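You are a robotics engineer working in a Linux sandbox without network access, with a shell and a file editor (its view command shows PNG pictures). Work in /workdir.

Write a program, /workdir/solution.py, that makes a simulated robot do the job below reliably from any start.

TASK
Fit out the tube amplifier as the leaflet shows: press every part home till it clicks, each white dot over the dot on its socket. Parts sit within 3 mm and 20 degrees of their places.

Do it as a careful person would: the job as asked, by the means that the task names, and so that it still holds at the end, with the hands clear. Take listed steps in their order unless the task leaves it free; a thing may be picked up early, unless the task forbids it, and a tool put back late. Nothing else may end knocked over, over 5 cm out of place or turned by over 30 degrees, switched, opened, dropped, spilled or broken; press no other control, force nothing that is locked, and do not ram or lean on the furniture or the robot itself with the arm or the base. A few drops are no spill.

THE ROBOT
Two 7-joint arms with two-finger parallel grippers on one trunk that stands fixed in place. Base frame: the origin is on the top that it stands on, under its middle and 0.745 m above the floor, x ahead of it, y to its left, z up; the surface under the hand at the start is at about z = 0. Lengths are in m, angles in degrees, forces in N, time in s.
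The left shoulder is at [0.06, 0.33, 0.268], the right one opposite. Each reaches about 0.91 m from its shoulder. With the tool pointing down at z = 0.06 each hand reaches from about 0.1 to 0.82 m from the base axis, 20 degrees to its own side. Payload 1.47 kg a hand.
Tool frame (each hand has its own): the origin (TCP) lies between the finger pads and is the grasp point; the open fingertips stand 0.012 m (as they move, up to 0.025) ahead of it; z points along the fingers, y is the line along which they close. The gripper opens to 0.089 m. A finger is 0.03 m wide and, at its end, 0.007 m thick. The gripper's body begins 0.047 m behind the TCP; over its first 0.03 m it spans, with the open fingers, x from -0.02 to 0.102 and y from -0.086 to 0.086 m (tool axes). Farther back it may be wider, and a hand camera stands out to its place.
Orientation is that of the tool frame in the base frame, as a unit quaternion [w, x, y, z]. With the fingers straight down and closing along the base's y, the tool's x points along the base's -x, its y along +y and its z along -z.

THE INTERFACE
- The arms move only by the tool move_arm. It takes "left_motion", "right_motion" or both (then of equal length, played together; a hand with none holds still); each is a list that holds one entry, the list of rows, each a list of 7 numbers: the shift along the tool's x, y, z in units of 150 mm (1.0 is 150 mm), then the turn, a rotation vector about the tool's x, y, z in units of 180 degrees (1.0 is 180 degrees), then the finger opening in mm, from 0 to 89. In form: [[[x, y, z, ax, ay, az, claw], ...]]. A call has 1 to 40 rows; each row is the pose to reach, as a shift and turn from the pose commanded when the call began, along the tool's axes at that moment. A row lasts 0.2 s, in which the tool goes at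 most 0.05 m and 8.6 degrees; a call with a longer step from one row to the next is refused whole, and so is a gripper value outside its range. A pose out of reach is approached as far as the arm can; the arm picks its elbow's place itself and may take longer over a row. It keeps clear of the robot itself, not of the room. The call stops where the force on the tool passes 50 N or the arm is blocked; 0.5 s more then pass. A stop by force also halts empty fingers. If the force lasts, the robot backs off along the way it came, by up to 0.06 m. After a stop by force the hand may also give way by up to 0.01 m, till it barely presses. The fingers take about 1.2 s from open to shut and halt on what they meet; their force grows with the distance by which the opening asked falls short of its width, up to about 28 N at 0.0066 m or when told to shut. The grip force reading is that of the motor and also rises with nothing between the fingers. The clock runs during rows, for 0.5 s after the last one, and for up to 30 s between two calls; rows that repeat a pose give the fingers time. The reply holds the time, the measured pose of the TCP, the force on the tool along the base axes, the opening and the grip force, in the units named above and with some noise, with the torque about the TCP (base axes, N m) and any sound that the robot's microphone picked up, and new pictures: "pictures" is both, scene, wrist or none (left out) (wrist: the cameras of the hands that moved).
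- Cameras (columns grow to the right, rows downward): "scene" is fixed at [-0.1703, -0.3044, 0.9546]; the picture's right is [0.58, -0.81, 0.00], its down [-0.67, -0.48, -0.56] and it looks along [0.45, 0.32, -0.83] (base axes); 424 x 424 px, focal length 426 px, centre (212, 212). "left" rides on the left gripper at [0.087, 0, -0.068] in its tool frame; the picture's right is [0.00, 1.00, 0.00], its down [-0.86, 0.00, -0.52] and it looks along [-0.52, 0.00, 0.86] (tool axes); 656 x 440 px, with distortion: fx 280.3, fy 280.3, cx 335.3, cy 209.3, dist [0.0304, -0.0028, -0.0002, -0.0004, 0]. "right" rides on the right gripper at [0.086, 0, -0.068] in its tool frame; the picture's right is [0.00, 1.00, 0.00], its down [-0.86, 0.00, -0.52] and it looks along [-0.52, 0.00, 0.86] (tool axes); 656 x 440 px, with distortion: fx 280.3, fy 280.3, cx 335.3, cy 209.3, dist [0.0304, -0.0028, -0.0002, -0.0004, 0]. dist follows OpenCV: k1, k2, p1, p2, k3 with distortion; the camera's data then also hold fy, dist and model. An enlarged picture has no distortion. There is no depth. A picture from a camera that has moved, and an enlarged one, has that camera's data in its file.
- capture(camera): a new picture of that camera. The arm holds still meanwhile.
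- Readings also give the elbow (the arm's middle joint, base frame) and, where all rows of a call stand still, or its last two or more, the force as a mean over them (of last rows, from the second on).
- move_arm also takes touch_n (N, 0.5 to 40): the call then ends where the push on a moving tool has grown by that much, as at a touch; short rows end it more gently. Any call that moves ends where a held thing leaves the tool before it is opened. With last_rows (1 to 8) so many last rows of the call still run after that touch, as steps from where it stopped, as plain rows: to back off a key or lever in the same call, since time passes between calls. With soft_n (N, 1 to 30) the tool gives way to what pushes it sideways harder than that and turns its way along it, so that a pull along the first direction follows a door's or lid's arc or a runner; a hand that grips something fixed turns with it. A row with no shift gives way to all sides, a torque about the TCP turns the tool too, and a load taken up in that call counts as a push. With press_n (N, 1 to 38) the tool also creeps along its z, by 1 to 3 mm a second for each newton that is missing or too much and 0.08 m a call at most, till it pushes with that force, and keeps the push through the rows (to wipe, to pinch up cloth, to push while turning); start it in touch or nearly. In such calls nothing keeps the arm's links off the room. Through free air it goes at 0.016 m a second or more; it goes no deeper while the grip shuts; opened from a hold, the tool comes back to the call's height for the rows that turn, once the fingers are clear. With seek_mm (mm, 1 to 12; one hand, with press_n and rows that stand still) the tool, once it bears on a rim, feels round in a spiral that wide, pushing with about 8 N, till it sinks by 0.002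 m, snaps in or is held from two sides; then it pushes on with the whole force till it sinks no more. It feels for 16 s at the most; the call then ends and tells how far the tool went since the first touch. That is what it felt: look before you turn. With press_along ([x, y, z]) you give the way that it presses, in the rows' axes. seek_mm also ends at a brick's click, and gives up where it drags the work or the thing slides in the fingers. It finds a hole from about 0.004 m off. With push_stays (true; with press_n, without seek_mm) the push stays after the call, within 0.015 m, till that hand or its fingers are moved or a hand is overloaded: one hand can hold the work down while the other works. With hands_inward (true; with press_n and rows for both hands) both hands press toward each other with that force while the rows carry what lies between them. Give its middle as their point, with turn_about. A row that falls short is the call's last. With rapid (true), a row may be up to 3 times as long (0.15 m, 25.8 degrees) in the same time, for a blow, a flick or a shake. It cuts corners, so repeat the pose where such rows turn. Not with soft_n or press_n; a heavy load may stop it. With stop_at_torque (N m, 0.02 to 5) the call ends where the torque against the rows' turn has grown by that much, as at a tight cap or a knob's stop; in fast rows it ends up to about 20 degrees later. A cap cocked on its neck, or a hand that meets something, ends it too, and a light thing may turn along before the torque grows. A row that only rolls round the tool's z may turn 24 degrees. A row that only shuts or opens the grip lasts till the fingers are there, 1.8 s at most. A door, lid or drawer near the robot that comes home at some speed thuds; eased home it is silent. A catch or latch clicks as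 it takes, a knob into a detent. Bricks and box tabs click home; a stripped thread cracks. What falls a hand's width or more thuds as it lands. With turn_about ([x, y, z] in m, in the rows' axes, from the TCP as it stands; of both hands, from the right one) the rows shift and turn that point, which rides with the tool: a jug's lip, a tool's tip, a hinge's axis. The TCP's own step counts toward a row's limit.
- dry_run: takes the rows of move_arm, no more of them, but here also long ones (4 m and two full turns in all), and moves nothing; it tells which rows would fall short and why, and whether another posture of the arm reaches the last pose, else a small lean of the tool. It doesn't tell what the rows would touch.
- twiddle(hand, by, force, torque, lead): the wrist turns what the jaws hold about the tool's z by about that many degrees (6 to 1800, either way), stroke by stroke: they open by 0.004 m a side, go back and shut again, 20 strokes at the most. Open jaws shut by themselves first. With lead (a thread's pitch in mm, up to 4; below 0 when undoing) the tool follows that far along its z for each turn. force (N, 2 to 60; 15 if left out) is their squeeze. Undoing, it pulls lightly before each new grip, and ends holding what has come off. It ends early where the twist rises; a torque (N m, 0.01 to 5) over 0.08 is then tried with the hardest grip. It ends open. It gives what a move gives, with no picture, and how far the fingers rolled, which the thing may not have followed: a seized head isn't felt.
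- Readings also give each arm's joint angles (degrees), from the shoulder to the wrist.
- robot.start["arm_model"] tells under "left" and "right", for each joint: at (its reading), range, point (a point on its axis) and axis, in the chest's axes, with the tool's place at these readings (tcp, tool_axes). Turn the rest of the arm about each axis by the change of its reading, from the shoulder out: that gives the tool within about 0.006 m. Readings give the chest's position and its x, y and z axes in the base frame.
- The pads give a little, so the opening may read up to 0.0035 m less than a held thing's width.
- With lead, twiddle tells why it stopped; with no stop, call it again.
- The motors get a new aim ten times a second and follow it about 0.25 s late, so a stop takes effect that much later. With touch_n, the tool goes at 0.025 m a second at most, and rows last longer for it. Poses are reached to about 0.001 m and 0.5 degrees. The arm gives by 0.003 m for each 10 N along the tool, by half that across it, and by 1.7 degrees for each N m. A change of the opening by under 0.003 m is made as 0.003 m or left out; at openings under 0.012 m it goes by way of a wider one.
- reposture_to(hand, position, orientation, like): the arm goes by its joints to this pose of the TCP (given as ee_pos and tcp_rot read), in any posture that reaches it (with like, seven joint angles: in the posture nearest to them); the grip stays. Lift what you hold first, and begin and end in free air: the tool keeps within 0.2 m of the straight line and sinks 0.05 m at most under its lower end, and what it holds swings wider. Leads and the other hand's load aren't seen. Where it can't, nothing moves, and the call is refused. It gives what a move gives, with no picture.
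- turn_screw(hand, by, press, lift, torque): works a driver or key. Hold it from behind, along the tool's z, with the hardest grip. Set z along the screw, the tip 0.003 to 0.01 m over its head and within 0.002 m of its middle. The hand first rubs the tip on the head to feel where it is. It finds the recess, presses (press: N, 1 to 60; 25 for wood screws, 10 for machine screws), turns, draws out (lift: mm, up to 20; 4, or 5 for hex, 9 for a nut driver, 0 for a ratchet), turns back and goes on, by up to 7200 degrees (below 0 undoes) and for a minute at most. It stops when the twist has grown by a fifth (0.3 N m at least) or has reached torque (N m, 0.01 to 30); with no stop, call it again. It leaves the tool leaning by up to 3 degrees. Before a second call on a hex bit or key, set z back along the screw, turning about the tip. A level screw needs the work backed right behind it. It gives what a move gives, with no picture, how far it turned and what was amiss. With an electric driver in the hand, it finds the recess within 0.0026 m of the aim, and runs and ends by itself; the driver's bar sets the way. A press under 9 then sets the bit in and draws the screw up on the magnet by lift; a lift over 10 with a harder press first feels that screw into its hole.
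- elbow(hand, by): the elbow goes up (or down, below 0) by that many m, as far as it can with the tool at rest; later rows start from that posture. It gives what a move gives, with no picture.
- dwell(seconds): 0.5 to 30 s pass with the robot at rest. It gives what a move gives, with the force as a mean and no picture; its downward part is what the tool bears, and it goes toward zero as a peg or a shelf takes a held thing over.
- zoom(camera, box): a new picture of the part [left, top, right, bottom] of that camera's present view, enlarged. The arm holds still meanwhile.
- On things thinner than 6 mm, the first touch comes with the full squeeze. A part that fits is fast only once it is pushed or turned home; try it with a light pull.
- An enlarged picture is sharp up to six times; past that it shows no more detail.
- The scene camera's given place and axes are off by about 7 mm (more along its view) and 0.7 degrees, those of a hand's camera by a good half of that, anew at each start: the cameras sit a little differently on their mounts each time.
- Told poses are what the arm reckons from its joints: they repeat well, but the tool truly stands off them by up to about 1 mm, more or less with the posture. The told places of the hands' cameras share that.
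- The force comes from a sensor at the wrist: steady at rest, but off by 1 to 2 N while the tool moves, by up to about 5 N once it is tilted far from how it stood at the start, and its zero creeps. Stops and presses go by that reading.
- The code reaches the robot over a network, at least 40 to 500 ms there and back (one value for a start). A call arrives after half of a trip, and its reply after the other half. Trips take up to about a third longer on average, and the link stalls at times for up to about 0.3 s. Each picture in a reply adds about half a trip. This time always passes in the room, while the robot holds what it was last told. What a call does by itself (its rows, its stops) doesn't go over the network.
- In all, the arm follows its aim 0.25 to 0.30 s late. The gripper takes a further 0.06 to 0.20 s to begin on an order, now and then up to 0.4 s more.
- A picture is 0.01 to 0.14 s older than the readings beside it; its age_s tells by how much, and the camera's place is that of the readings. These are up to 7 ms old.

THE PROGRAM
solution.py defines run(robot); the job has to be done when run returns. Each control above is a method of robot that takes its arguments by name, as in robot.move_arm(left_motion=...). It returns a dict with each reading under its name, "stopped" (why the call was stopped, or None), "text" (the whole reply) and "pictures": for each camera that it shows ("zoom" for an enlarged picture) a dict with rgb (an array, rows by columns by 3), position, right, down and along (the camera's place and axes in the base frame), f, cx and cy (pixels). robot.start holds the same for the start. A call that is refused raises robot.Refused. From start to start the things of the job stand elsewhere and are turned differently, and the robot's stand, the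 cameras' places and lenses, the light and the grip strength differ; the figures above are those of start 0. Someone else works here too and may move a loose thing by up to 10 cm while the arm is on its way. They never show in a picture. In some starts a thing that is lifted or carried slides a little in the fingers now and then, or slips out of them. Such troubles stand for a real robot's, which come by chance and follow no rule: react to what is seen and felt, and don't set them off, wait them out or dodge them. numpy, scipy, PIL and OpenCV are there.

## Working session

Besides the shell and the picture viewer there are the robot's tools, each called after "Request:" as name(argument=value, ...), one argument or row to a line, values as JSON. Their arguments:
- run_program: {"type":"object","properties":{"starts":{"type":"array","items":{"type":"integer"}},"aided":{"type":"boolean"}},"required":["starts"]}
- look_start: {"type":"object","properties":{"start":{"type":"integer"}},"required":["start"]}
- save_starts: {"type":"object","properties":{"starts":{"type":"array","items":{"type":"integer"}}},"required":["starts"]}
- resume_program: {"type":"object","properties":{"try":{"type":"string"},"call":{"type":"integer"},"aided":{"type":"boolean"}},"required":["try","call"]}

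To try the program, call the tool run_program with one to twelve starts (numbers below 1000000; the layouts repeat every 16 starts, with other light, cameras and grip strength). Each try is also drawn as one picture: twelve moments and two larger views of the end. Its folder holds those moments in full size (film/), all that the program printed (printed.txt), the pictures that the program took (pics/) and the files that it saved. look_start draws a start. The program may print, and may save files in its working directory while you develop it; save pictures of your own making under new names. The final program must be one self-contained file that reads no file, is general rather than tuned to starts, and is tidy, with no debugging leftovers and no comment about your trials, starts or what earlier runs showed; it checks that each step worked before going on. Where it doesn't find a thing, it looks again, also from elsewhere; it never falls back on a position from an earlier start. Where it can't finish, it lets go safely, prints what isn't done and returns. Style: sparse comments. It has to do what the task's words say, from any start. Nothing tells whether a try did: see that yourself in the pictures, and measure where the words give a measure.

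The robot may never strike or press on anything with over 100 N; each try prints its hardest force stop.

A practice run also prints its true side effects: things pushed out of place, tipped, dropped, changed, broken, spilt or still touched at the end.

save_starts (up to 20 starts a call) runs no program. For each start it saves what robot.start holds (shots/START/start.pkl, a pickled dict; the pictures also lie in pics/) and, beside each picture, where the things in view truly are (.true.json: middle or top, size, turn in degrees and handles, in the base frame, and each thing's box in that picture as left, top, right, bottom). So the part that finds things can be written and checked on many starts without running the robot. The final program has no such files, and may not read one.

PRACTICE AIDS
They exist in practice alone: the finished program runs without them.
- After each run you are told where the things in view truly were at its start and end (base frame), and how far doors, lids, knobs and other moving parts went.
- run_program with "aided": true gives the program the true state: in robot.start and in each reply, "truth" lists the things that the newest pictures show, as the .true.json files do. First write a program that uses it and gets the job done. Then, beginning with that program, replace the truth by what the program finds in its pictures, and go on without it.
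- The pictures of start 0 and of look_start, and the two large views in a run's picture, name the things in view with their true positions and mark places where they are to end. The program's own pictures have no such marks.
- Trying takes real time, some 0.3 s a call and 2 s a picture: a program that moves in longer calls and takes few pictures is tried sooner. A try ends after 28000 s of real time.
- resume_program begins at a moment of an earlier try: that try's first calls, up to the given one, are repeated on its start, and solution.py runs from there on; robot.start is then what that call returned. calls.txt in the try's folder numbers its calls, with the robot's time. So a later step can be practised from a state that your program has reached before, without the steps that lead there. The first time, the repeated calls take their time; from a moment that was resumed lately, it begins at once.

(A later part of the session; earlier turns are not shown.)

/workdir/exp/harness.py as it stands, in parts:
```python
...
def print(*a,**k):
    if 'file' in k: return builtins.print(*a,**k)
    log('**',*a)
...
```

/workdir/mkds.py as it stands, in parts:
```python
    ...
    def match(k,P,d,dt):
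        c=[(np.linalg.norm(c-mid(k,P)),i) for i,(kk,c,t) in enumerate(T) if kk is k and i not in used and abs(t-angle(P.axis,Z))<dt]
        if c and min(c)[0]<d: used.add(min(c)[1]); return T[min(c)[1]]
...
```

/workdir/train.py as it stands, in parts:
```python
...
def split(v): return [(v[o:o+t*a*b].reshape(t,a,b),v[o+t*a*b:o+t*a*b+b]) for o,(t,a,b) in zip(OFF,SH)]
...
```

Request:
run_program(
  starts=[240,241,242,243,244,247,248,250,251,252,254,255],
)

```text
start 240: the program ran to its end; ended at 2024 s after 1159 calls; force stops 0; side effects: none; picture: runs/047_start240/film.png
truly, at the start (base frame, m): tube amplifier chassis middle [0.297, 0.159, 0.059], turned 177.0 degrees; black power tube middle [0.42, 0.554, 0.06], turned -82.0 degrees; black power tube middle [0.37, 0.578, 0.024], turned 15.0 degrees; black power tube middle [0.42, 0.422, 0.06], turned -60.0 degrees; black power tube middle [0.263, 0.341, 0.026], turned -132.0 degrees; brown rectifier tube middle [0.266, 0.47, 0.029], turned 137.0 degrees; blue capacitor middle [0.276, 0.557, 0.026], turned 54.0 degrees; blue capacitor middle [0.36, 0.291, 0.016], turned -73.0 degrees; small radio tube middle [0.347, -0.285, 0.02], turned -171.0 degrees; tube shield middle [0.331, -0.05, 0.024], turned -7.0 degrees; small radio tube middle [0.367, -0.119, 0.021], turned 121.0 degrees; tube shield middle [0.464, -0.132, 0.024], turned 8.0 degrees; small radio tube middle [0.285, -0.13, 0.021], turned 150.0 degrees; tube shield middle [0.572, -0.269, 0.014], turned 2.0 degrees; amplifier knob middle [0.22, -0.156, 0.019], turned -129.0 degrees; amplifier knob middle [0.271, -0.028, 0.019], turned -24.0 degrees
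truly, at the end (base frame, m): tube amplifier chassis middle [0.297, 0.159, 0.059], turned 177.0 degrees; black power tube middle [0.404, 0.145, 0.094], turned 177.0 degrees; black power tube middle [0.241, 0.155, 0.094], turned 176.0 degrees; black power tube middle [0.353, 0.148, 0.094], turned 175.0 degrees; black power tube middle [0.189, 0.158, 0.094], turned 175.0 degrees; brown rectifier tube middle [0.297, 0.152, 0.099], turned 172.0 degrees; blue capacitor middle [0.41, 0.197, 0.082], turned 172.0 degrees; blue capacitor middle [0.19, 0.21, 0.082], turned -173.0 degrees; tube shield middle [0.354, 0.196, 0.077], turned -178.0 degrees; tube shield middle [0.3, 0.199, 0.077], turned -162.0 degrees; tube shield middle [0.245, 0.203, 0.077], turned 30.0 degrees; amplifier knob middle [0.302, 0.241, 0.057], turned 152.0 degrees; amplifier knob middle [0.357, 0.238, 0.057], turned 27.0 degrees; amplifier knob middle [0.247, 0.245, 0.057], turned 138.0 degrees; pilot lamp jewel middle [0.192, 0.251, 0.057], turned 137.0 degrees; first tube amplifier parts board middle [0.335, 0.455, 0.011], turned -90.0 degrees
Setback: the right hand stopped short
Setback: the shield has moved
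Every part is pressed home.

start 241: the program ran to its end; ended at 1719 s after 1188 calls; force stops 0; side effects: none; picture: runs/047_start241/film.png
truly, at the start (base frame, m): tube amplifier chassis middle [0.282, 0.137, 0.059], turned -91.0 degrees; black power tube middle [0.577, 0.525, 0.016], turned -179.0 degrees; black power tube middle [0.42, 0.488, 0.06], turned -115.0 degrees; black power tube middle [0.417, 0.38, 0.037], turned 90.0 degrees; black power tube middle [0.501, 0.392, 0.017], turned -23.0 degrees; brown rectifier tube middle [0.295, 0.356, 0.029], turned 11.0 degrees; blue capacitor middle [0.335, 0.535, 0.048], turned -68.0 degrees; blue capacitor middle [0.289, 0.521, 0.026], turned 20.0 degrees; small radio tube middle [0.306, -0.19, 0.021], turned -176.0 degrees; tube shield middle [0.569, -0.201, 0.014], turned 179.0 degrees; small radio tube middle [0.459, -0.003, 0.011], turned -1.0 degrees; tube shield middle [0.347, -0.109, 0.024], turned -55.0 degrees; small radio tube middle [0.39, -0.118, 0.021], turned 180.0 degrees; tube shield middle [0.344, -0.26, 0.024], turned -56.0 degrees; amplifier knob middle [0.227, -0.135, 0.019], turned -179.0 degrees; amplifier knob middle [0.276, -0.126, 0.019], turned 170.0 degrees
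truly, at the end (base frame, m): tube amplifier chassis middle [0.282, 0.137, 0.059], turned -91.0 degrees; black power tube middle [0.288, 0.029, 0.094], turned -89.0 degrees; black power tube middle [0.291, 0.245, 0.094], turned -88.0 degrees; black power tube middle [0.29, 0.193, 0.094], turned -93.0 degrees; black power tube middle [0.289, 0.081, 0.094], turned -90.0 degrees; brown rectifier tube middle [0.29, 0.137, 0.099], turned -90.0 degrees; blue capacitor middle [0.239, 0.247, 0.082], turned -94.0 degrees; blue capacitor middle [0.237, 0.027, 0.082], turned -93.0 degrees; tube shield middle [0.241, 0.082, 0.077], turned 113.0 degrees; tube shield middle [0.242, 0.192, 0.077], turned 96.0 degrees; small radio tube middle [0.241, 0.082, 0.077], turned 55.0 degrees; tube shield middle [0.242, 0.137, 0.077], turned 83.0 degrees; amplifier knob middle [0.199, 0.083, 0.057], turned 76.0 degrees; amplifier knob middle [0.2, 0.193, 0.057], turned -79.0 degrees; amplifier knob middle [0.2, 0.138, 0.057], turned 95.0 degrees; pilot lamp jewel middle [0.195, 0.028, 0.057], turned -50.0 degrees
Setback: the fingers did not close on the knob as they should
Every part is pressed home.

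start 242: the program ran to its end; ended at 1773 s after 1207 calls; force stops 0; side effects: none; picture: runs/047_start242/film.png
truly, at the start (base frame, m): tube amplifier chassis middle [0.315, -0.05, 0.059], turned -90.0 degrees; black power tube middle [0.416, 0.376, 0.06], turned -80.0 degrees; black power tube middle [0.414, 0.257, 0.036], turned 95.0 degrees; black power tube middle [0.322, 0.148, 0.026], turned 90.0 degrees; black power tube middle [0.28, 0.224, 0.026], turned -167.0 degrees; brown rectifier tube middle [0.524, 0.283, 0.019], turned -18.0 degrees; blue capacitor middle [0.549, 0.186, 0.017], turned 141.0 degrees; blue capacitor middle [0.267, 0.344, 0.027], turned 118.0 degrees; small radio tube middle [0.456, -0.297, 0.02], turned -151.0 degrees; tube shield middle [0.289, -0.229, 0.024], turned 108.0 degrees; small radio tube middle [0.422, -0.23, 0.02], turned -127.0 degrees; tube shield middle [0.293, -0.304, 0.024], turned 98.0 degrees; small radio tube middle [0.466, -0.247, 0.02], turned 33.0 degrees; tube shield middle [0.335, -0.356, 0.024], turned 104.0 degrees; amplifier knob middle [0.198, -0.245, 0.019], turned -147.0 degrees; amplifier knob middle [0.229, -0.317, 0.019], turned -21.0 degrees
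truly, at the end (base frame, m): tube amplifier chassis middle [0.315, -0.05, 0.059], turned -90.0 degrees; black power tube middle [0.323, -0.158, 0.094], turned -89.0 degrees; black power tube middle [0.323, 0.006, 0.094], turned -90.0 degrees; black power tube middle [0.323, -0.106, 0.094], turned -86.0 degrees; black power tube middle [0.323, 0.058, 0.094], turned -90.0 degrees; brown rectifier tube middle [0.323, -0.05, 0.099], turned -90.0 degrees; blue capacitor middle [0.271, -0.16, 0.082], turned -92.0 degrees; blue capacitor middle [0.271, 0.06, 0.082], turned -87.0 degrees; small radio tube middle [0.275, -0.105, 0.077], turned 84.0 degrees; tube shield middle [0.275, -0.105, 0.077], turned 52.0 degrees; small radio tube middle [0.275, -0.05, 0.077], turned 126.0 degrees; tube shield middle [0.275, -0.05, 0.077], turned 58.0 degrees; small radio tube middle [0.275, 0.005, 0.077], turned 85.0 degrees; tube shield middle [0.275, 0.005, 0.077], turned 4.0 degrees; amplifier knob middle [0.233, -0.105, 0.057], turned -116.0 degrees; amplifier knob middle [0.233, -0.05, 0.057], turned -65.0 degrees
Every part is pressed home.

start 243: the program ran to its end; ended at 2298 s after 1301 calls; force stops 0; side effects: none; picture: runs/047_start243/film.png
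truly, at the start (base frame, m): tube amplifier chassis middle [0.309, 0.107, 0.059], turned 8.0 degrees; black power tube middle [0.457, 0.534, 0.025], turned 142.0 degrees; black power tube middle [0.469, 0.44, 0.025], turned 144.0 degrees; black power tube middle [0.42, 0.372, 0.06], turned -60.0 degrees; black power tube middle [0.416, 0.304, 0.037], turned -86.0 degrees; brown rectifier tube middle [0.287, 0.419, 0.029], turned -29.0 degrees; blue capacitor middle [0.377, 0.433, 0.027], turned 174.0 degrees; blue capacitor middle [0.293, 0.289, 0.027], turned 56.0 degrees; small radio tube middle [0.319, -0.316, 0.021], turned 69.0 degrees; tube shield middle [0.396, -0.061, 0.019], turned -150.0 degrees; small radio tube middle [0.484, -0.145, 0.017], turned 39.0 degrees; tube shield middle [0.299, -0.213, 0.024], turned -67.0 degrees; small radio tube middle [0.317, -0.272, 0.021], turned 128.0 degrees; tube shield middle [0.364, -0.25, 0.024], turned 172.0 degrees; amplifier knob middle [0.216, -0.072, 0.012], turned 0.0 degrees; amplifier knob middle [0.188, -0.266, 0.014], turned -81.0 degrees
truly, at the end (base frame, m): tube amplifier chassis middle [0.309, 0.107, 0.059], turned 8.0 degrees; black power tube middle [0.201, 0.1, 0.094], turned 5.0 degrees; black power tube middle [0.253, 0.107, 0.094], turned 5.0 degrees; black power tube middle [0.415, 0.131, 0.094], turned 5.0 degrees; black power tube middle [0.364, 0.123, 0.094], turned 8.0 degrees; brown rectifier tube middle [0.308, 0.115, 0.099], turned 9.0 degrees; blue capacitor middle [0.207, 0.048, 0.082], turned 7.0 degrees; blue capacitor middle [0.425, 0.08, 0.082], turned 7.0 degrees; tube shield middle [0.261, 0.06, 0.077], turned 77.0 degrees; small radio tube middle [0.37, 0.076, 0.077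], turned -141.0 degrees; tube shield middle [0.37, 0.076, 0.077], turned -157.0 degrees; tube shield middle [0.315, 0.068, 0.077], turned 93.0 degrees; amplifier knob middle [0.267, 0.018, 0.057], turned 139.0 degrees; amplifier knob middle [0.376, 0.034, 0.057], turned 19.0 degrees; amplifier knob middle [0.321, 0.026, 0.057], turned 128.0 degrees; pilot lamp jewel middle [0.431, 0.039, 0.057], turned 45.0 degrees
Setback: the power tube has moved
Every part is pressed home.

start 244: the program ran to its end; ended at 2374 s after 1393 calls; force stops 0; side effects: none; picture: runs/047_start244/film.png
truly, at the start (base frame, m): tube amplifier chassis middle [0.21, 0.125, 0.059], turned -174.0 degrees; black power tube middle [0.411, 0.505, 0.026], turned -177.0 degrees; black power tube middle [0.365, 0.433, 0.06], turned -117.0 degrees; black power tube middle [0.502, 0.42, 0.016], turned -168.0 degrees; black power tube middle [0.36, 0.301, 0.06], turned -98.0 degrees; brown rectifier tube middle [0.231, 0.431, 0.029], turned -159.0 degrees; blue capacitor middle [0.306, 0.632, 0.017], turned -101.0 degrees; blue capacitor middle [0.224, 0.332, 0.027], turned 164.0 degrees; small radio tube middle [0.419, -0.138, 0.02], turned -180.0 degrees; tube shield middle [0.244, -0.179, 0.024], turned -162.0 degrees; small radio tube middle [0.292, 0.01, 0.01], turned 95.0 degrees; tube shield middle [0.321, -0.302, 0.024], turned -38.0 degrees; small radio tube middle [0.31, -0.204, 0.02], turned 167.0 degrees; tube shield middle [0.249, -0.333, 0.024], turned 22.0 degrees; amplifier knob middle [0.128, -0.11, 0.012], turned 109.0 degrees; amplifier knob middle [0.175, -0.205, 0.019], turned 177.0 degrees
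truly, at the end (base frame, m): tube amplifier chassis middle [0.21, 0.125, 0.059], turned -174.0 degrees; black power tube middle [0.155, 0.111, 0.094], turned -177.0 degrees; black power tube middle [0.318, 0.129, 0.094], turned -172.0 degrees; black power tube middle [0.104, 0.105, 0.094], turned -176.0 degrees; black power tube middle [0.267, 0.123, 0.094], turned -175.0 degrees; brown rectifier tube middle [0.211, 0.117, 0.099], turned -176.0 degrees; blue capacitor middle [0.315, 0.18, 0.082], turned -174.0 degrees; blue capacitor middle [0.096, 0.157, 0.082], turned -173.0 degrees; tube shield middle [0.26, 0.171, 0.077], turned 178.0 degrees; tube shield middle [0.151, 0.159, 0.077], turned 24.0 degrees; tube shield middle [0.206, 0.165, 0.077], turned 163.0 degrees; amplifier knob middle [0.201, 0.206, 0.057], turned -97.0 degrees; amplifier knob middle [0.256, 0.212, 0.057], turned 138.0 degrees; amplifier knob middle [0.147, 0.201, 0.057], turned 38.0 degrees; pilot lamp jewel middle [0.092, 0.198, 0.057], turned -39.0 degrees; first tube amplifier parts board middle [0.279, 0.403, 0.011], turned -92.0 degrees
Setback: the pilot jewel did not click
Every part is pressed home.

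start 247: the program ran to its end; ended at 2092 s after 1460 calls; force stops 0; side effects: none; picture: runs/047_start247/film.png
truly, at the start (base frame, m): tube amplifier chassis middle [0.238, 0.006, 0.059], turned -90.0 degrees; black power tube middle [0.528, 0.298, 0.016], turned -1.0 degrees; black power tube middle [0.245, 0.348, 0.026], turned -5.0 degrees; black power tube middle [0.33, 0.238, 0.026], turned -6.0 degrees; black power tube middle [0.222, 0.42, 0.026], turned 111.0 degrees; brown rectifier tube middle [0.362, 0.519, 0.019], turned -124.0 degrees; blue capacitor middle [0.439, 0.393, 0.024], turned 1.0 degrees; blue capacitor middle [0.269, 0.178, 0.027], turned 92.0 degrees; small radio tube middle [0.294, -0.162, 0.017], turned 122.0 degrees; tube shield middle [0.474, -0.306, 0.014], turned -11.0 degrees; small radio tube middle [0.349, -0.158, 0.016], turned 49.0 degrees; tube shield middle [0.439, -0.414, 0.021], turned -1.0 degrees; small radio tube middle [0.251, -0.282, 0.02], turned -169.0 degrees; tube shield middle [0.281, -0.341, 0.024], turned -177.0 degrees; amplifier knob middle [0.22, -0.226, 0.019], turned 139.0 degrees; amplifier knob middle [0.174, -0.233, 0.019], turned -72.0 degrees
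truly, at the end (base frame, m): tube amplifier chassis middle [0.238, 0.005, 0.059], turned -89.0 degrees; black power tube middle [0.247, -0.102, 0.094], turned -90.0 degrees; black power tube middle [0.245, 0.062, 0.094], turned -91.0 degrees; black power tube middle [0.246, -0.05, 0.094], turned -92.0 degrees; black power tube middle [0.245, 0.114, 0.094], turned -90.0 degrees; brown rectifier tube middle [0.246, 0.006, 0.099], turned -91.0 degrees; blue capacitor middle [0.195, -0.105, 0.082], turned -87.0 degrees; blue capacitor middle [0.193, 0.115, 0.082], turned -90.0 degrees; tube shield middle [0.197, 0.06, 0.077], turned 61.0 degrees; small radio tube middle [0.198, -0.05, 0.077], turned 65.0 degrees; tube shield middle [0.198, 0.005, 0.077], turned -1.0 degrees; tube shield middle [0.198, -0.05, 0.077], turned -174.0 degrees; amplifier knob middle [0.156, -0.05, 0.057], turned -169.0 degrees; amplifier knob middle [0.156, 0.005, 0.057], turned 119.0 degrees; amplifier knob middle [0.155, 0.06, 0.057], turned -19.0 degrees; pilot lamp jewel middle [0.154, -0.105, 0.057], turned -158.0 degrees
Setback: the rectifier tube sits askew in the fingers
Setback: the power tube slipped out of the fingers
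Setback: the shield is not where it was
Setback: no loose shield is in sight
Setback: the shield meets something over its socket
Setback: the left hand has no clear way to its goal
Setback: the fingers met something beside the knob
Setback: the left hand has no clear way to its goal
Every part is pressed home.

start 248: the program ran to its end; ended at 2715 s after 1454 calls; force stops 1, the hardest at 50 N; side effects: none; picture: runs/047_start248/film.png
truly, at the start (base frame, m): tube amplifier chassis middle [0.206, -0.033, 0.059], turned 180.0 degrees; black power tube middle [0.369, 0.317, 0.037], turned -96.0 degrees; black power tube middle [0.366, 0.157, 0.06], turned -98.0 degrees; brown rectifier tube middle [0.18, 0.268, 0.029], turned -89.0 degrees; blue capacitor middle [0.228, 0.375, 0.027], turned -109.0 degrees; blue capacitor middle [0.387, 0.065, 0.017], turned -99.0 degrees; small radio tube middle [0.34, -0.351, 0.021], turned -1.0 degrees; tube shield middle [0.416, -0.465, 0.024], turned 108.0 degrees; small radio tube middle [0.273, -0.159, 0.011], turned -56.0 degrees; tube shield middle [0.185, -0.173, 0.014], turned -32.0 degrees; small radio tube middle [0.253, -0.341, 0.02], turned -23.0 degrees; tube shield middle [0.249, -0.455, 0.024], turned -114.0 degrees; amplifier knob middle [0.178, -0.291, 0.019], turned -113.0 degrees; amplifier knob middle [0.18, -0.345, 0.019], turned -177.0 degrees; amplifier knob middle [0.171, -0.469, 0.019], turned 34.0 degrees; tube amplifier leaflet middle [0.545, -0.05, 0.133], turned -90.0 degrees
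truly, at the end (base frame, m): tube amplifier chassis middle [0.206, -0.033, 0.059], turned 180.0 degrees; black power tube middle [0.098, -0.041, 0.094], turned -179.0 degrees; black power tube middle [0.15, -0.041, 0.094], turned -178.0 degrees; black power tube middle [0.262, -0.042, 0.094], turned 179.0 degrees; black power tube middle [0.314, -0.042, 0.094], turned -180.0 degrees; brown rectifier tube middle [0.206, -0.041, 0.099], turned -177.0 degrees; blue capacitor middle [0.096, 0.011, 0.082], turned -179.0 degrees; blue capacitor middle [0.317, 0.01, 0.082], turned 179.0 degrees; tube shield middle [0.261, 0.006, 0.077], turned 116.0 degrees; tube shield middle [0.151, 0.007, 0.077], turned 174.0 degrees; tube shield middle [0.206, 0.007, 0.077], turned 163.0 degrees; amplifier knob middle [0.151, 0.049, 0.057], turned -71.0 degrees; pilot lamp jewel middle [0.096, 0.052, 0.057], turned -39.0 degrees; second tube amplifier parts board middle [0.288, -0.354, 0.011], turned -90.0 degrees
Setback: the capacitor slipped out of the fingers
Setback: the fingers did not close on the small tube as they should
Setback: the fingers met something beside the knob
Setback: the right hand stopped short
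Every part is pressed home.

start 250: the program ran to its end; ended at 2110 s after 1269 calls; force stops 0; side effects: none; picture: runs/047_start250/film.png
truly, at the start (base frame, m): tube amplifier chassis middle [0.251, -0.005, 0.059], turned -92.0 degrees; black power tube middle [0.325, 0.218, 0.025], turned -177.0 degrees; black power tube middle [0.537, 0.299, 0.016], turned 15.0 degrees; black power tube middle [0.503, 0.497, 0.016], turned -141.0 degrees; black power tube middle [0.461, 0.231, 0.02], turned 84.0 degrees; blue capacitor middle [0.328, 0.343, 0.026], turned 5.0 degrees; small radio tube middle [0.335, -0.187, 0.02], turned 116.0 degrees; tube shield middle [0.227, -0.246, 0.024], turned -157.0 degrees; small radio tube middle [0.4, -0.391, 0.02], turned 178.0 degrees; tube shield middle [0.264, -0.416, 0.024], turned 4.0 degrees; small radio tube middle [0.41, -0.318, 0.02], turned -162.0 degrees; tube shield middle [0.31, -0.254, 0.024], turned -135.0 degrees; amplifier knob middle [0.167, -0.247, 0.019], turned -132.0 degrees; amplifier knob middle [0.23, -0.184, 0.019], turned 130.0 degrees; amplifier knob middle [0.244, -0.358, 0.019], turned 21.0 degrees; tube amplifier leaflet middle [0.545, 0.0, 0.133], turned -90.0 degrees
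truly, at the end (base frame, m): tube amplifier chassis middle [0.251, -0.005, 0.059], turned -92.0 degrees; black power tube middle [0.258, -0.061, 0.094], turned -88.0 degrees; black power tube middle [0.256, -0.113, 0.094], turned -89.0 degrees; black power tube middle [0.263, 0.103, 0.094], turned -94.0 degrees; black power tube middle [0.261, 0.051, 0.094], turned -92.0 degrees; brown rectifier tube middle [0.259, -0.005, 0.099], turned -90.0 degrees; blue capacitor middle [0.204, -0.114, 0.082], turned -93.0 degrees; blue capacitor middle [0.211, 0.106, 0.082], turned -96.0 degrees; tube shield middle [0.211, -0.004, 0.077], turned -133.0 degrees; tube shield middle [0.21, -0.059, 0.077], turned 115.0 degrees; small radio tube middle [0.21, -0.059, 0.077], turned 93.0 degrees; tube shield middle [0.213, 0.051, 0.077], turned -76.0 degrees; amplifier knob middle [0.171, 0.053, 0.057], turned -163.0 degrees; amplifier knob middle [0.169, -0.002, 0.057], turned 26.0 degrees; amplifier knob middle [0.168, -0.057, 0.057], turned -42.0 degrees; pilot lamp jewel middle [0.163, -0.112, 0.057], turned -127.0 degrees
Every part is pressed home.

start 251: the program ran to its end; ended at 1996 s after 1255 calls; force stops 0; side effects: none; picture: runs/047_start251/film.png
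truly, at the start (base frame, m): tube amplifier chassis middle [0.236, 0.108, 0.059], turned 2.0 degrees; black power tube middle [0.244, 0.365, 0.025], turned 2.0 degrees; black power tube middle [0.228, 0.455, 0.026], turned 152.0 degrees; black power tube middle [0.37, 0.372, 0.06], turned -60.0 degrees; black power tube middle [0.414, 0.237, 0.015], turned -45.0 degrees; brown rectifier tube middle [0.488, 0.489, 0.019], turned 136.0 degrees; blue capacitor middle [0.328, 0.5, 0.027], turned -2.0 degrees; blue capacitor middle [0.324, 0.404, 0.026], turned -179.0 degrees; small radio tube middle [0.407, -0.25, 0.02], turned -11.0 degrees; tube shield middle [0.297, -0.221, 0.024], turned -1.0 degrees; small radio tube middle [0.327, -0.28, 0.02], turned 149.0 degrees; tube shield middle [0.334, -0.066, 0.024], turned -6.0 degrees; small radio tube middle [0.451, -0.163, 0.01], turned 4.0 degrees; tube shield middle [0.226, -0.176, 0.024], turned -167.0 degrees; amplifier knob middle [0.172, -0.176, 0.019], turned 37.0 degrees; amplifier knob middle [0.164, -0.088, 0.019], turned -102.0 degrees
truly, at the end (base frame, m): tube amplifier chassis middle [0.236, 0.108, 0.059], turned 2.0 degrees; black power tube middle [0.128, 0.112, 0.094], turned 5.0 degrees; black power tube middle [0.344, 0.12, 0.094], turned 3.0 degrees; black power tube middle [0.18, 0.114, 0.094], turned 0.0 degrees; black power tube middle [0.292, 0.118, 0.094], turned 2.0 degrees; brown rectifier tube middle [0.236, 0.116, 0.099], turned -1.0 degrees; blue capacitor middle [0.128, 0.06, 0.082], turned 8.0 degrees; blue capacitor middle [0.348, 0.068, 0.082], turned 1.0 degrees; small radio tube middle [0.293, 0.07, 0.077], turned 168.0 degrees; tube shield middle [0.183, 0.066, 0.077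], turned 127.0 degrees; small radio tube middle [0.237, 0.068, 0.077], turned -171.0 degrees; tube shield middle [0.238, 0.068, 0.077], turned 147.0 degrees; tube shield middle [0.293, 0.07, 0.077], turned -154.0 degrees; amplifier knob middle [0.294, 0.028, 0.057], turned 149.0 degrees; amplifier knob middle [0.184, 0.024, 0.057], turned 168.0 degrees; amplifier knob middle [0.239, 0.026, 0.057], turned 158.0 degrees
Setback: the power tube sits askew in the fingers
Setback: the capacitor sits askew in the fingers
Setback: the small tube has moved
Setback: the shield meets something over its socket
Every part is pressed home.

start 252: the program ran to its end; ended at 1978 s after 1249 calls; force stops 0; side effects: none; picture: runs/047_start252/film.png
truly, at the start (base frame, m): tube amplifier chassis middle [0.265, 0.1, 0.059], turned -90.0 degrees; black power tube middle [0.482, 0.474, 0.016], turned 132.0 degrees; black power tube middle [0.515, 0.412, 0.016], turned 177.0 degrees; black power tube middle [0.243, 0.273, 0.026], turned 10.0 degrees; black power tube middle [0.428, 0.237, 0.016], turned -22.0 degrees; brown rectifier tube middle [0.187, 0.39, 0.029], turned -86.0 degrees; blue capacitor middle [0.23, 0.452, 0.026], turned -169.0 degrees; blue capacitor middle [0.352, 0.358, 0.038], turned -98.0 degrees; small radio tube middle [0.397, -0.325, 0.02], turned 142.0 degrees; tube shield middle [0.242, -0.13, 0.024], turned 154.0 degrees; small radio tube middle [0.249, -0.074, 0.02], turned -134.0 degrees; tube shield middle [0.333, -0.071, 0.024], turned 20.0 degrees; small radio tube middle [0.237, -0.202, 0.021], turned -96.0 degrees; tube shield middle [0.314, -0.118, 0.024], turned 73.0 degrees; amplifier knob middle [0.12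, -0.137, 0.009], turned -5.0 degrees; amplifier knob middle [0.193, -0.078, 0.019], turned 75.0 degrees
truly, at the end (base frame, m): tube amplifier chassis middle [0.265, 0.1, 0.059], turned -90.0 degrees; black power tube middle [0.273, -0.008, 0.094], turned -88.0 degrees; black power tube middle [0.273, 0.208, 0.094], turned -91.0 degrees; black power tube middle [0.273, 0.156, 0.094], turned -86.0 degrees; black power tube middle [0.273, 0.044, 0.094], turned -87.0 degrees; brown rectifier tube middle [0.273, 0.1, 0.099], turned -90.0 degrees; blue capacitor middle [0.221, 0.21, 0.082], turned -92.0 degrees; blue capacitor middle [0.221, -0.01, 0.082], turned -92.0 degrees; tube shield middle [0.225, 0.155, 0.077], turned -90.0 degrees; small radio tube middle [0.225, 0.045, 0.077], turned -116.0 degrees; tube shield middle [0.225, 0.1, 0.077], turned 105.0 degrees; tube shield middle [0.225, 0.045, 0.077], turned 150.0 degrees; amplifier knob middle [0.183, 0.1, 0.057], turned -148.0 degrees; amplifier knob middle [0.183, 0.155, 0.057], turned -62.0 degrees; amplifier knob middle [0.183, 0.045, 0.057], turned 112.0 degrees; pilot lamp jewel middle [0.18, -0.01, 0.057], turned -44.0 degrees
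Setback: the shield sits askew in the fingers
Setback: the shield sits askew in the fingers
Setback: the fingers did not close on the knob as they should
Every part is pressed home.

start 254: the program ran to its end; ended at 2079 s after 1267 calls; force stops 0; side effects: none; picture: runs/047_start254/film.png
truly, at the start (base frame, m): tube amplifier chassis middle [0.321, 0.044, 0.059], turned 2.0 degrees; black power tube middle [0.578, 0.445, 0.016], turned -1.0 degrees; black power tube middle [0.382, 0.389, 0.026], turned 30.0 degrees; black power tube middle [0.548, 0.285, 0.016], turned 164.0 degrees; black power tube middle [0.268, 0.466, 0.025], turned -167.0 degrees; brown rectifier tube middle [0.287, 0.264, 0.029], turned 10.0 degrees; blue capacitor middle [0.331, 0.483, 0.026], turned -84.0 degrees; blue capacitor middle [0.343, 0.167, 0.016], turned 92.0 degrees; small radio tube middle [0.335, -0.083, 0.011], turned 79.0 degrees; tube shield middle [0.313, -0.166, 0.024], turned -2.0 degrees; small radio tube middle [0.373, -0.285, 0.021], turned -5.0 degrees; tube shield middle [0.426, -0.128, 0.024], turned -110.0 degrees; small radio tube middle [0.366, -0.219, 0.021], turned 174.0 degrees; tube shield middle [0.473, -0.283, 0.024], turned -45.0 degrees; amplifier knob middle [0.221, -0.185, 0.019], turned -161.0 degrees; amplifier knob middle [0.245, -0.317, 0.019], turned -176.0 degrees
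truly, at the end (base frame, m): tube amplifier chassis middle [0.321, 0.044, 0.059], turned 2.0 degrees; black power tube middle [0.213, 0.048, 0.094], turned 5.0 degrees; black power tube middle [0.377, 0.055, 0.094], turned 4.0 degrees; black power tube middle [0.429, 0.057, 0.094], turned -1.0 degrees; black power tube middle [0.265, 0.05, 0.094], turned -3.0 degrees; brown rectifier tube middle [0.321, 0.052, 0.099], turned -2.0 degrees; blue capacitor middle [0.433, 0.005, 0.082], turned -2.0 degrees; blue capacitor middle [0.213, -0.004, 0.082], turned -3.0 degrees; tube shield middle [0.268, 0.002, 0.077], turned -154.0 degrees; small radio tube middle [0.378, 0.007, 0.077], turned -152.0 degrees; tube shield middle [0.323, 0.004, 0.077], turned -171.0 degrees; small radio tube middle [0.323, 0.004, 0.077], turned -134.0 degrees; tube shield middle [0.378, 0.007, 0.077], turned 148.0 degrees; amplifier knob middle [0.27, -0.04, 0.057], turned 46.0 degrees; amplifier knob middle [0.38, -0.035, 0.057], turned 41.0 degrees; amplifier knob middle [0.325, -0.038, 0.057], turned -26.0 degrees
Every part is pressed home.

start 255: the program ran to its end; ended at 2108 s after 1363 calls; force stops 0; side effects: none; picture: runs/047_start255/film.png
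truly, at the start (base frame, m): tube amplifier chassis middle [0.254, -0.048, 0.059], turned -156.0 degrees; black power tube middle [0.564, 0.234, 0.016], turned -10.0 degrees; black power tube middle [0.379, 0.238, 0.025], turned -3.0 degrees; black power tube middle [0.567, 0.36, 0.016], turned -136.0 degrees; black power tube middle [0.281, 0.274, 0.025], turned -22.0 degrees; blue capacitor middle [0.274, 0.366, 0.026], turned 168.0 degrees; blue capacitor middle [0.276, 0.209, 0.026], turned -78.0 degrees; small radio tube middle [0.336, -0.32, 0.021], turned -95.0 degrees; tube shield middle [0.307, -0.262, 0.024], turned -62.0 degrees; small radio tube middle [0.468, -0.408, 0.02], turned -179.0 degrees; tube shield middle [0.541, -0.293, 0.014], turned -171.0 degrees; small radio tube middle [0.378, -0.193, 0.011], turned -82.0 degrees; tube shield middle [0.363, -0.448, 0.024], turned -176.0 degrees; amplifier knob middle [0.255, -0.325, 0.019], turned 66.0 degrees; amplifier knob middle [0.184, -0.284, 0.013], turned 116.0 degrees; pilot lamp jewel middle [0.158, 0.194, 0.009], turned 112.0 degrees
truly, at the end (base frame, m): tube amplifier chassis middle [0.254, -0.048, 0.059], turned -155.0 degrees; black power tube middle [0.159, -0.1, 0.094], turned -155.0 degrees; black power tube middle [0.308, -0.032, 0.094], turned -156.0 degrees; black power tube middle [0.356, -0.01, 0.094], turned -151.0 degrees; black power tube middle [0.206, -0.078, 0.094], turned -154.0 degrees; brown rectifier tube middle [0.257, -0.055, 0.099], turned -152.0 degrees; blue capacitor middle [0.336, 0.037, 0.082], turned -157.0 degrees; blue capacitor middle [0.136, -0.053, 0.082], turned -155.0 degrees; tube shield middle [0.287, 0.011, 0.077], turned 170.0 degrees;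 tube shield middle [0.187, -0.034, 0.077], turned 22.0 degrees; small radio tube middle [0.187, -0.034, 0.077], turned -80.0 degrees; tube shield middle [0.237, -0.012, 0.077], turned -160.0 degrees; amplifier knob middle [0.22, 0.027, 0.057], turned 164.0 degrees; amplifier knob middle [0.27, 0.049, 0.057], turned 95.0 degrees; amplifier knob middle [0.17, 0.004, 0.057], turned -149.0 degrees; pilot lamp jewel middle [0.119, -0.016, 0.057], turned 25.0 degrees
Setback: the capacitor has moved
Setback: the fingers did not close on the shield as they should
Setback: the shield meets something over its socket
Setback: a part has come loose at the shield
Every part is pressed home.
```

```bash
cd /workdir; cat tmp/ends.py; python3 tmp/ends.py 047; ls runs/047_start248 runs/047_start248/film; ls runs/047_start248/pics | tail -5
```

```text
"""python3 tmp/ends.py RUN : last film frame of each start, side by side"""
import cv2,numpy as np,glob,sys
ims=[]
for d in sorted(glob.glob(f'/workdir/runs/{sys.argv[1]}_start*')):
    im=cv2.imread(sorted(glob.glob(d+'/film/*'))[-1]); h,w=im.shape[:2]; im=cv2.resize(im[int(.12*h):int(.8*h),int(.14*w):int(.9*w)],(456,408),interpolation=cv2.INTER_CUBIC)
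    cv2.putText(im,d.split('start')[-1],(6,28),0,.9,(0,255,0),2); ims.append(im)
ims+=[0*ims[0]]*(-len(ims)%4); cv2.imwrite('/workdir/tmp/o.png',np.vstack([np.hstack(ims[i:i+4]) for i in range(0,len(ims),4)]))
runs/047_start248:
calls.txt
film
film.png
pics
printed.txt
solution.py

runs/047_start248/film:
00_0s.png
01_78s.png
02_133s.png
03_268s.png
04_410s.png
05_705s.png
06_872s.png
07_1193s.png
08_1502s.png
09_2077s.png
10_2427s.png
11_2715s.png
977_right.png
981_left.json
981_left.png
983_left.json
983_left.png
```

View /workdir/tmp/o.png

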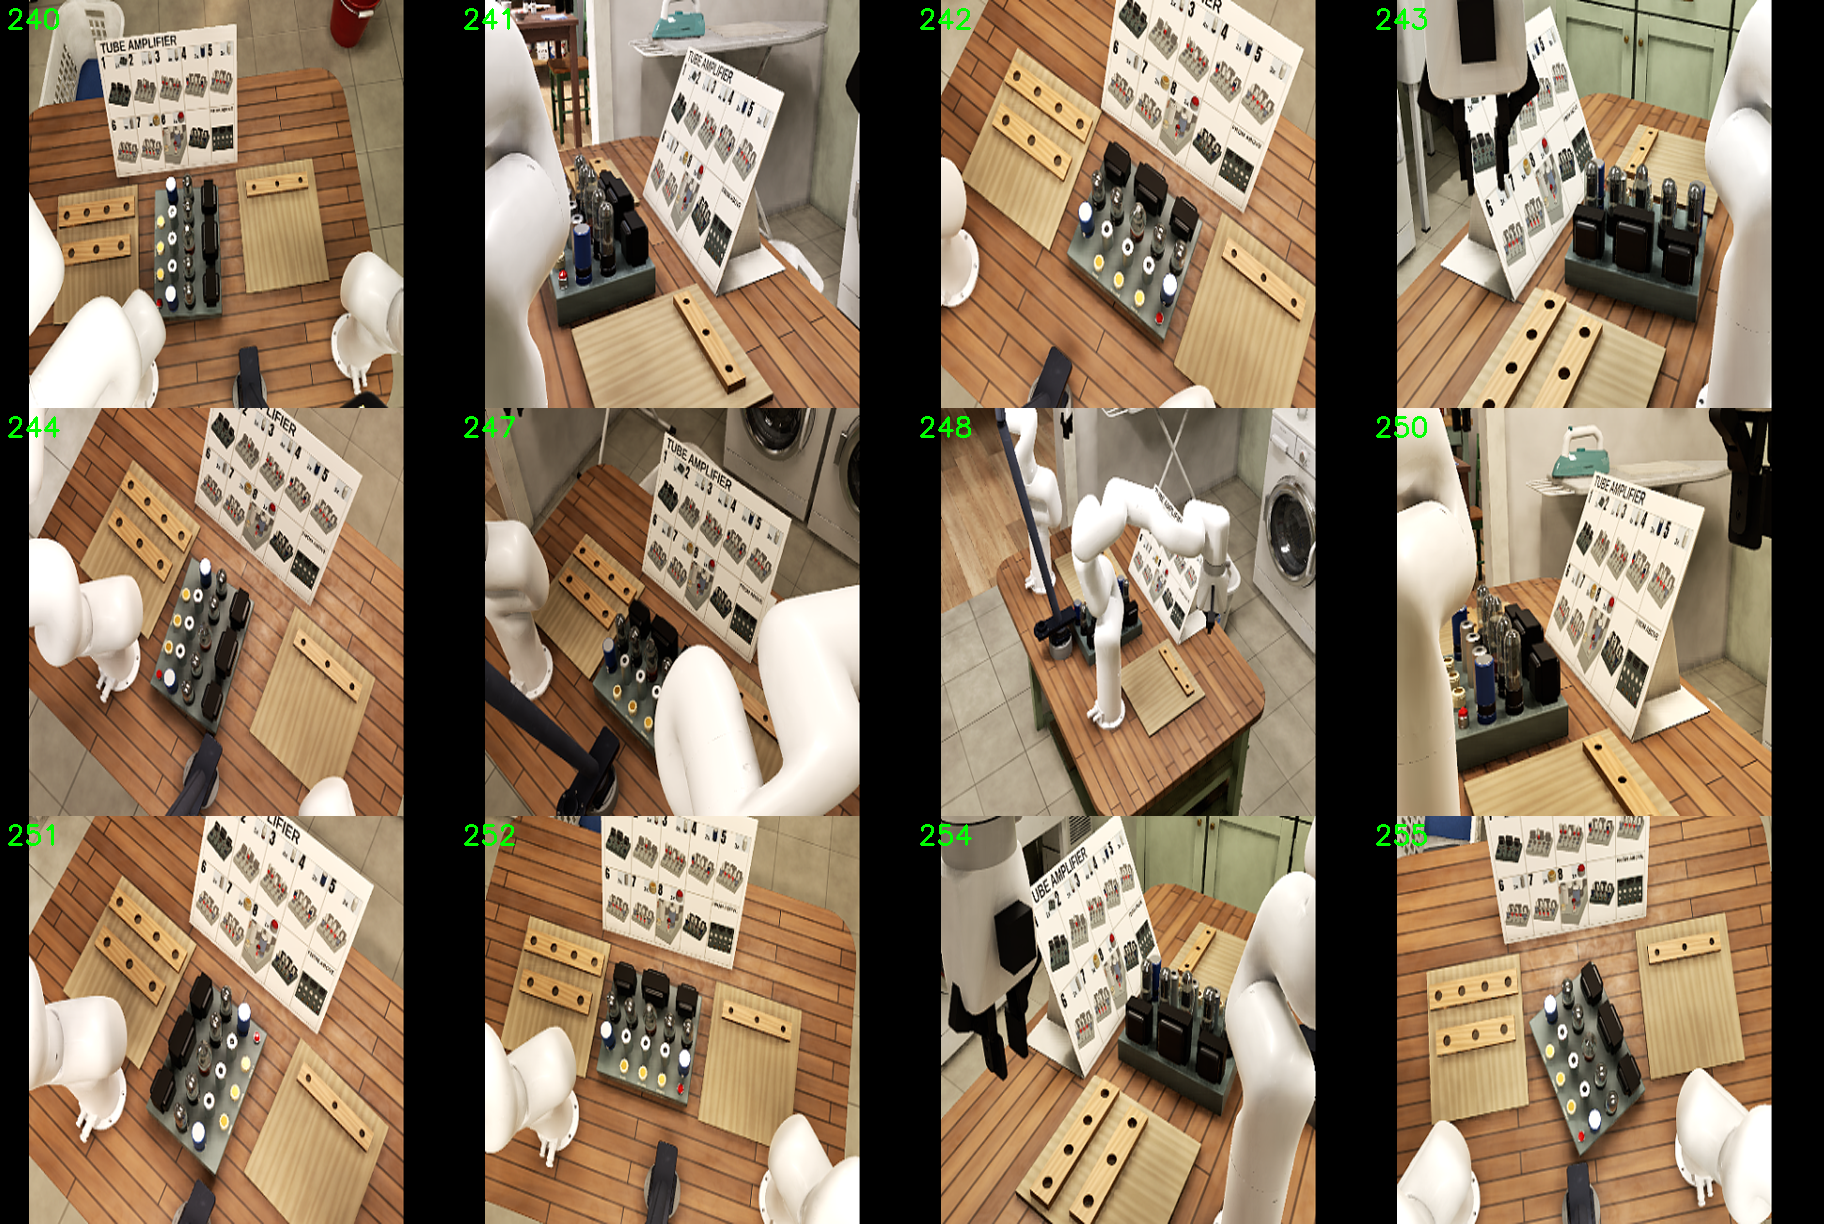

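```bash
cd /workdir; python3 - <<'E'
import cv2,numpy as np,glob,re
rows=[]
for s in (248,254):
    fs=sorted(glob.glob(f'runs/047_start{s}/pics/*.png'),key=lambda f:int(re.match(r'\d+',f.split('/')[-1]).group()))
    ims=[cv2.imread(f) for f in fs[-2:]]
    for im,f in zip(ims,fs[-2:]): cv2.putText(im,f'{s} '+f.split('/')[-1],(6,24),0,.7,(0,255,0),2)
    rows.append(np.hstack(ims)); print(cv2.imread(f'runs/047_start{s}/film.png').shape)
cv2.imwrite('tmp/o.png',np.vstack(rows))
E
```

```text
(1000, 1280, 3)
(1000, 1280, 3)
```

View /workdir/tmp/o.png

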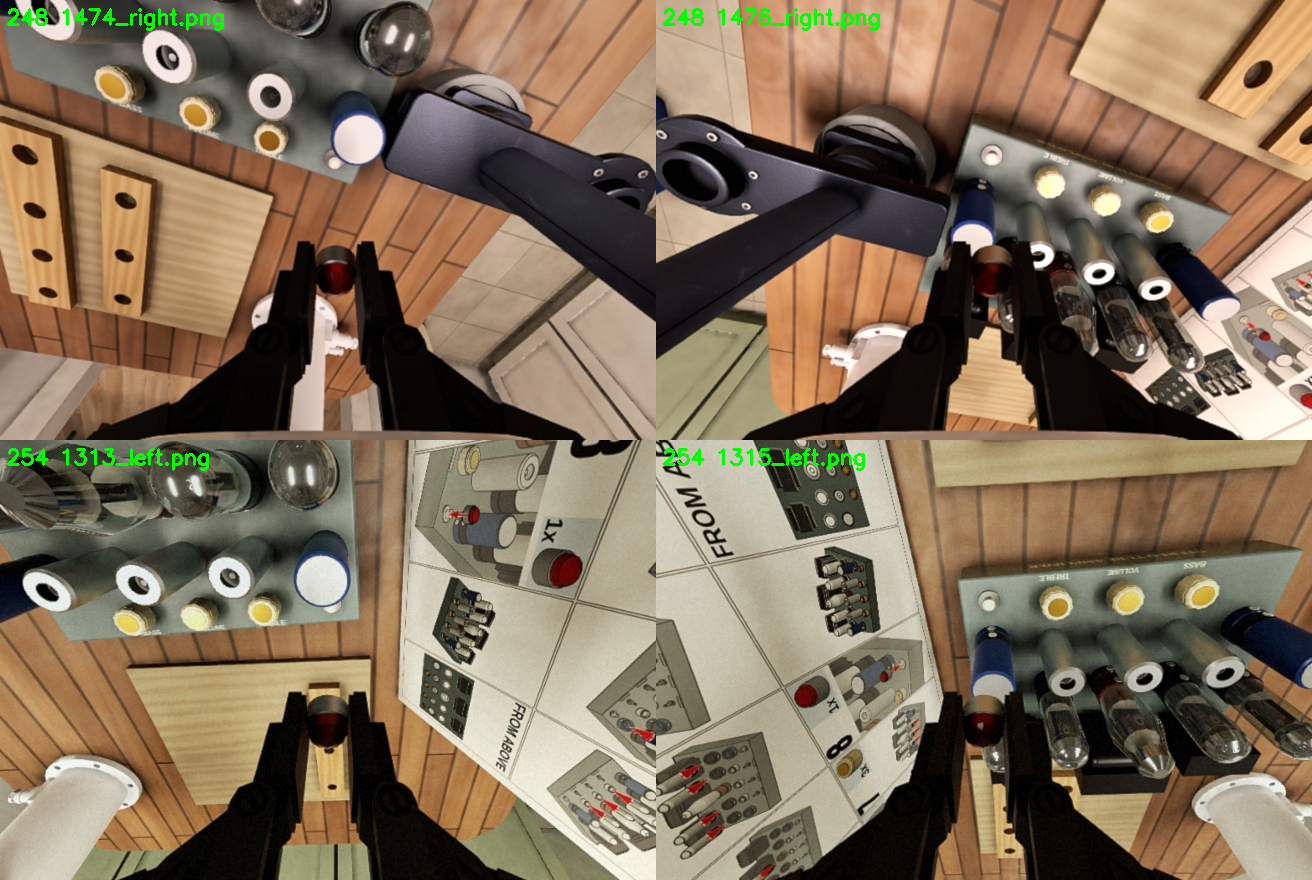

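View /workdir/runs/047_start254/film.png

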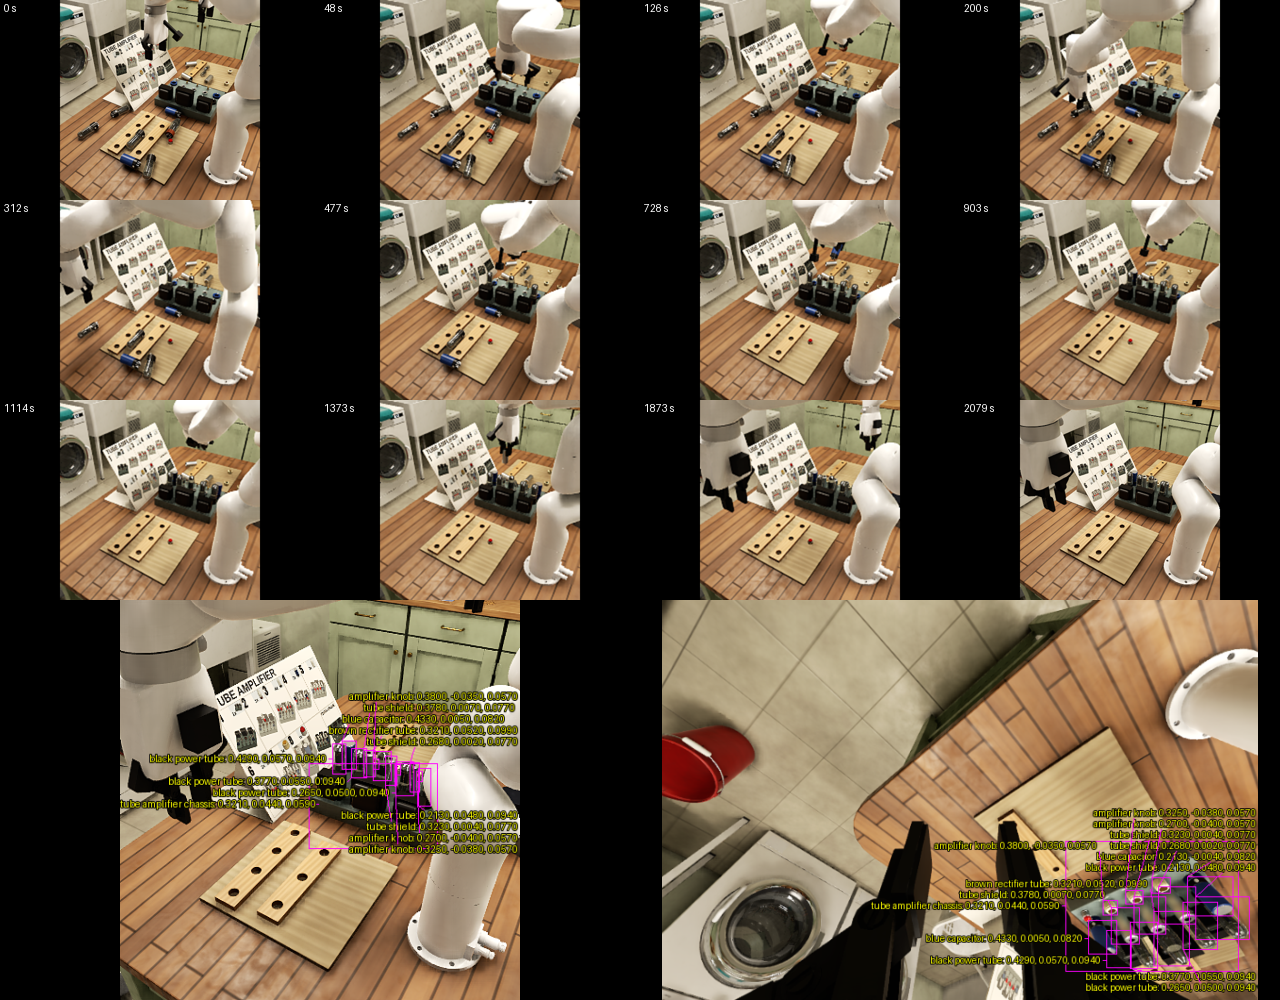

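```bash
cd /workdir; cmp solution.py runs/047_start248/solution.py && echo same; head -3 runs/047_start248/calls.txt; grep -v -E "^[0-9]+ [0-9.]+ s (move_arm|capture|reposture_to)$" runs/047_start248/calls.txt | grep -v "as much as" | cut -c1-200 | head -30; echo; grep -h -i "blocked" runs/047_*/calls.txt | head; sed -n 1,125p solution.py
```

```text
same
1 1.4 s reposture_to
2 5.4 s reposture_to
3 5.7 s capture

"""Fit out the tube amplifier: find the parts, stand them up between the two hands, press them home."""
import base64
import contextlib
import copy
import functools
import itertools
import lzma
import re
from collections import Counter
from dataclasses import dataclass, field, replace

import cv2
import numpy as np
from scipy.linalg import block_diag
from scipy.spatial import ConvexHull
from scipy.spatial.transform import Rotation

X, Y, Z = np.eye(3)
DOWN = np.diag([-1.0, 1.0, -1.0])
OPEN = 0.089


class Setback(Exception):
    """A step did not work out; the caller looks again and retries."""


class Blocked(Setback):
    """A hand cannot get to where it was to go."""


class Moved(Setback):
    """Things are no longer where they were seen; the whole table has to be looked over."""


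def unit(v):
    v = np.asarray(v, float)
    return v / max(np.linalg.norm(v), 1e-12)


def cross(a, b):
    return np.array([a[1] * b[2] - a[2] * b[1], a[2] * b[0] - a[0] * b[2], a[0] * b[1] - a[1] * b[0]])


def rodrigues(w):
    return cv2.Rodrigues(np.asarray(w, float))[0]


def rotvec(R):
    return Rotation.from_matrix(R).as_rotvec()


def turn(axis, degrees):
    return rodrigues(unit(axis) * np.radians(degrees))


def wrap(degrees):
    return (degrees + 180.0) % 360.0 - 180.0


def heading(v):
    return float(np.degrees(np.arctan2(v[1], v[0])))


def level(degrees):
    return np.array([np.cos(np.radians(degrees)), np.sin(np.radians(degrees)), 0.0])


def angle(a, b):
    return float(np.degrees(np.arccos(np.clip(unit(a) @ unit(b), -1, 1))))


def swing(a, b):
    """Rotation vector of the shortest turn from direction a to direction b."""
    return unit(cross(a, b)) * np.radians(angle(a, b))


def frame(z, x):
    z = unit(z)
    x = unit(x - (x @ z) * z)
    return np.column_stack([x, cross(z, x), z])


def pointing_down(camera_side):
    return frame(-Z, level(camera_side))


@dataclass
class Pose:
    p: np.ndarray = field(default_factory=lambda: np.zeros(3))
    R: np.ndarray = field(default_factory=lambda: np.eye(3))

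    def __matmul__(self, other):
        return Pose(self.p + self.R @ other.p, self.R @ other.R)

    def inverse(self):
        return Pose(-self.R.T @ self.p, self.R.T)

    def apply(self, points):
        return np.asarray(points) @ self.R.T + self.p

    def local(self, points):
        return (np.asarray(points) - self.p) @ self.R

    def shifted(self, by):
        return Pose(self.p + by, self.R)

    def advanced(self, by):
        return self.shifted(by * self.axis)

    def rolled(self, degrees):
        return Pose(self.p, self.R @ turn(Z, degrees))

    def gap(self, other):
        return np.linalg.norm(self.p - other.p), np.degrees(np.linalg.norm(rotvec(self.R.T @ other.R)))

    def kinship(self, poses, distance, degrees):
        """About how many of the poses are much like this one."""
        return sum(np.exp(-(off / distance) ** 2 - (turned / degrees) ** 2) for off, turned in map(self.gap, poses))

    @property
    def axis(self):
        return self.R[:, 2]


# ---------------------------------------------------------------- arms
```

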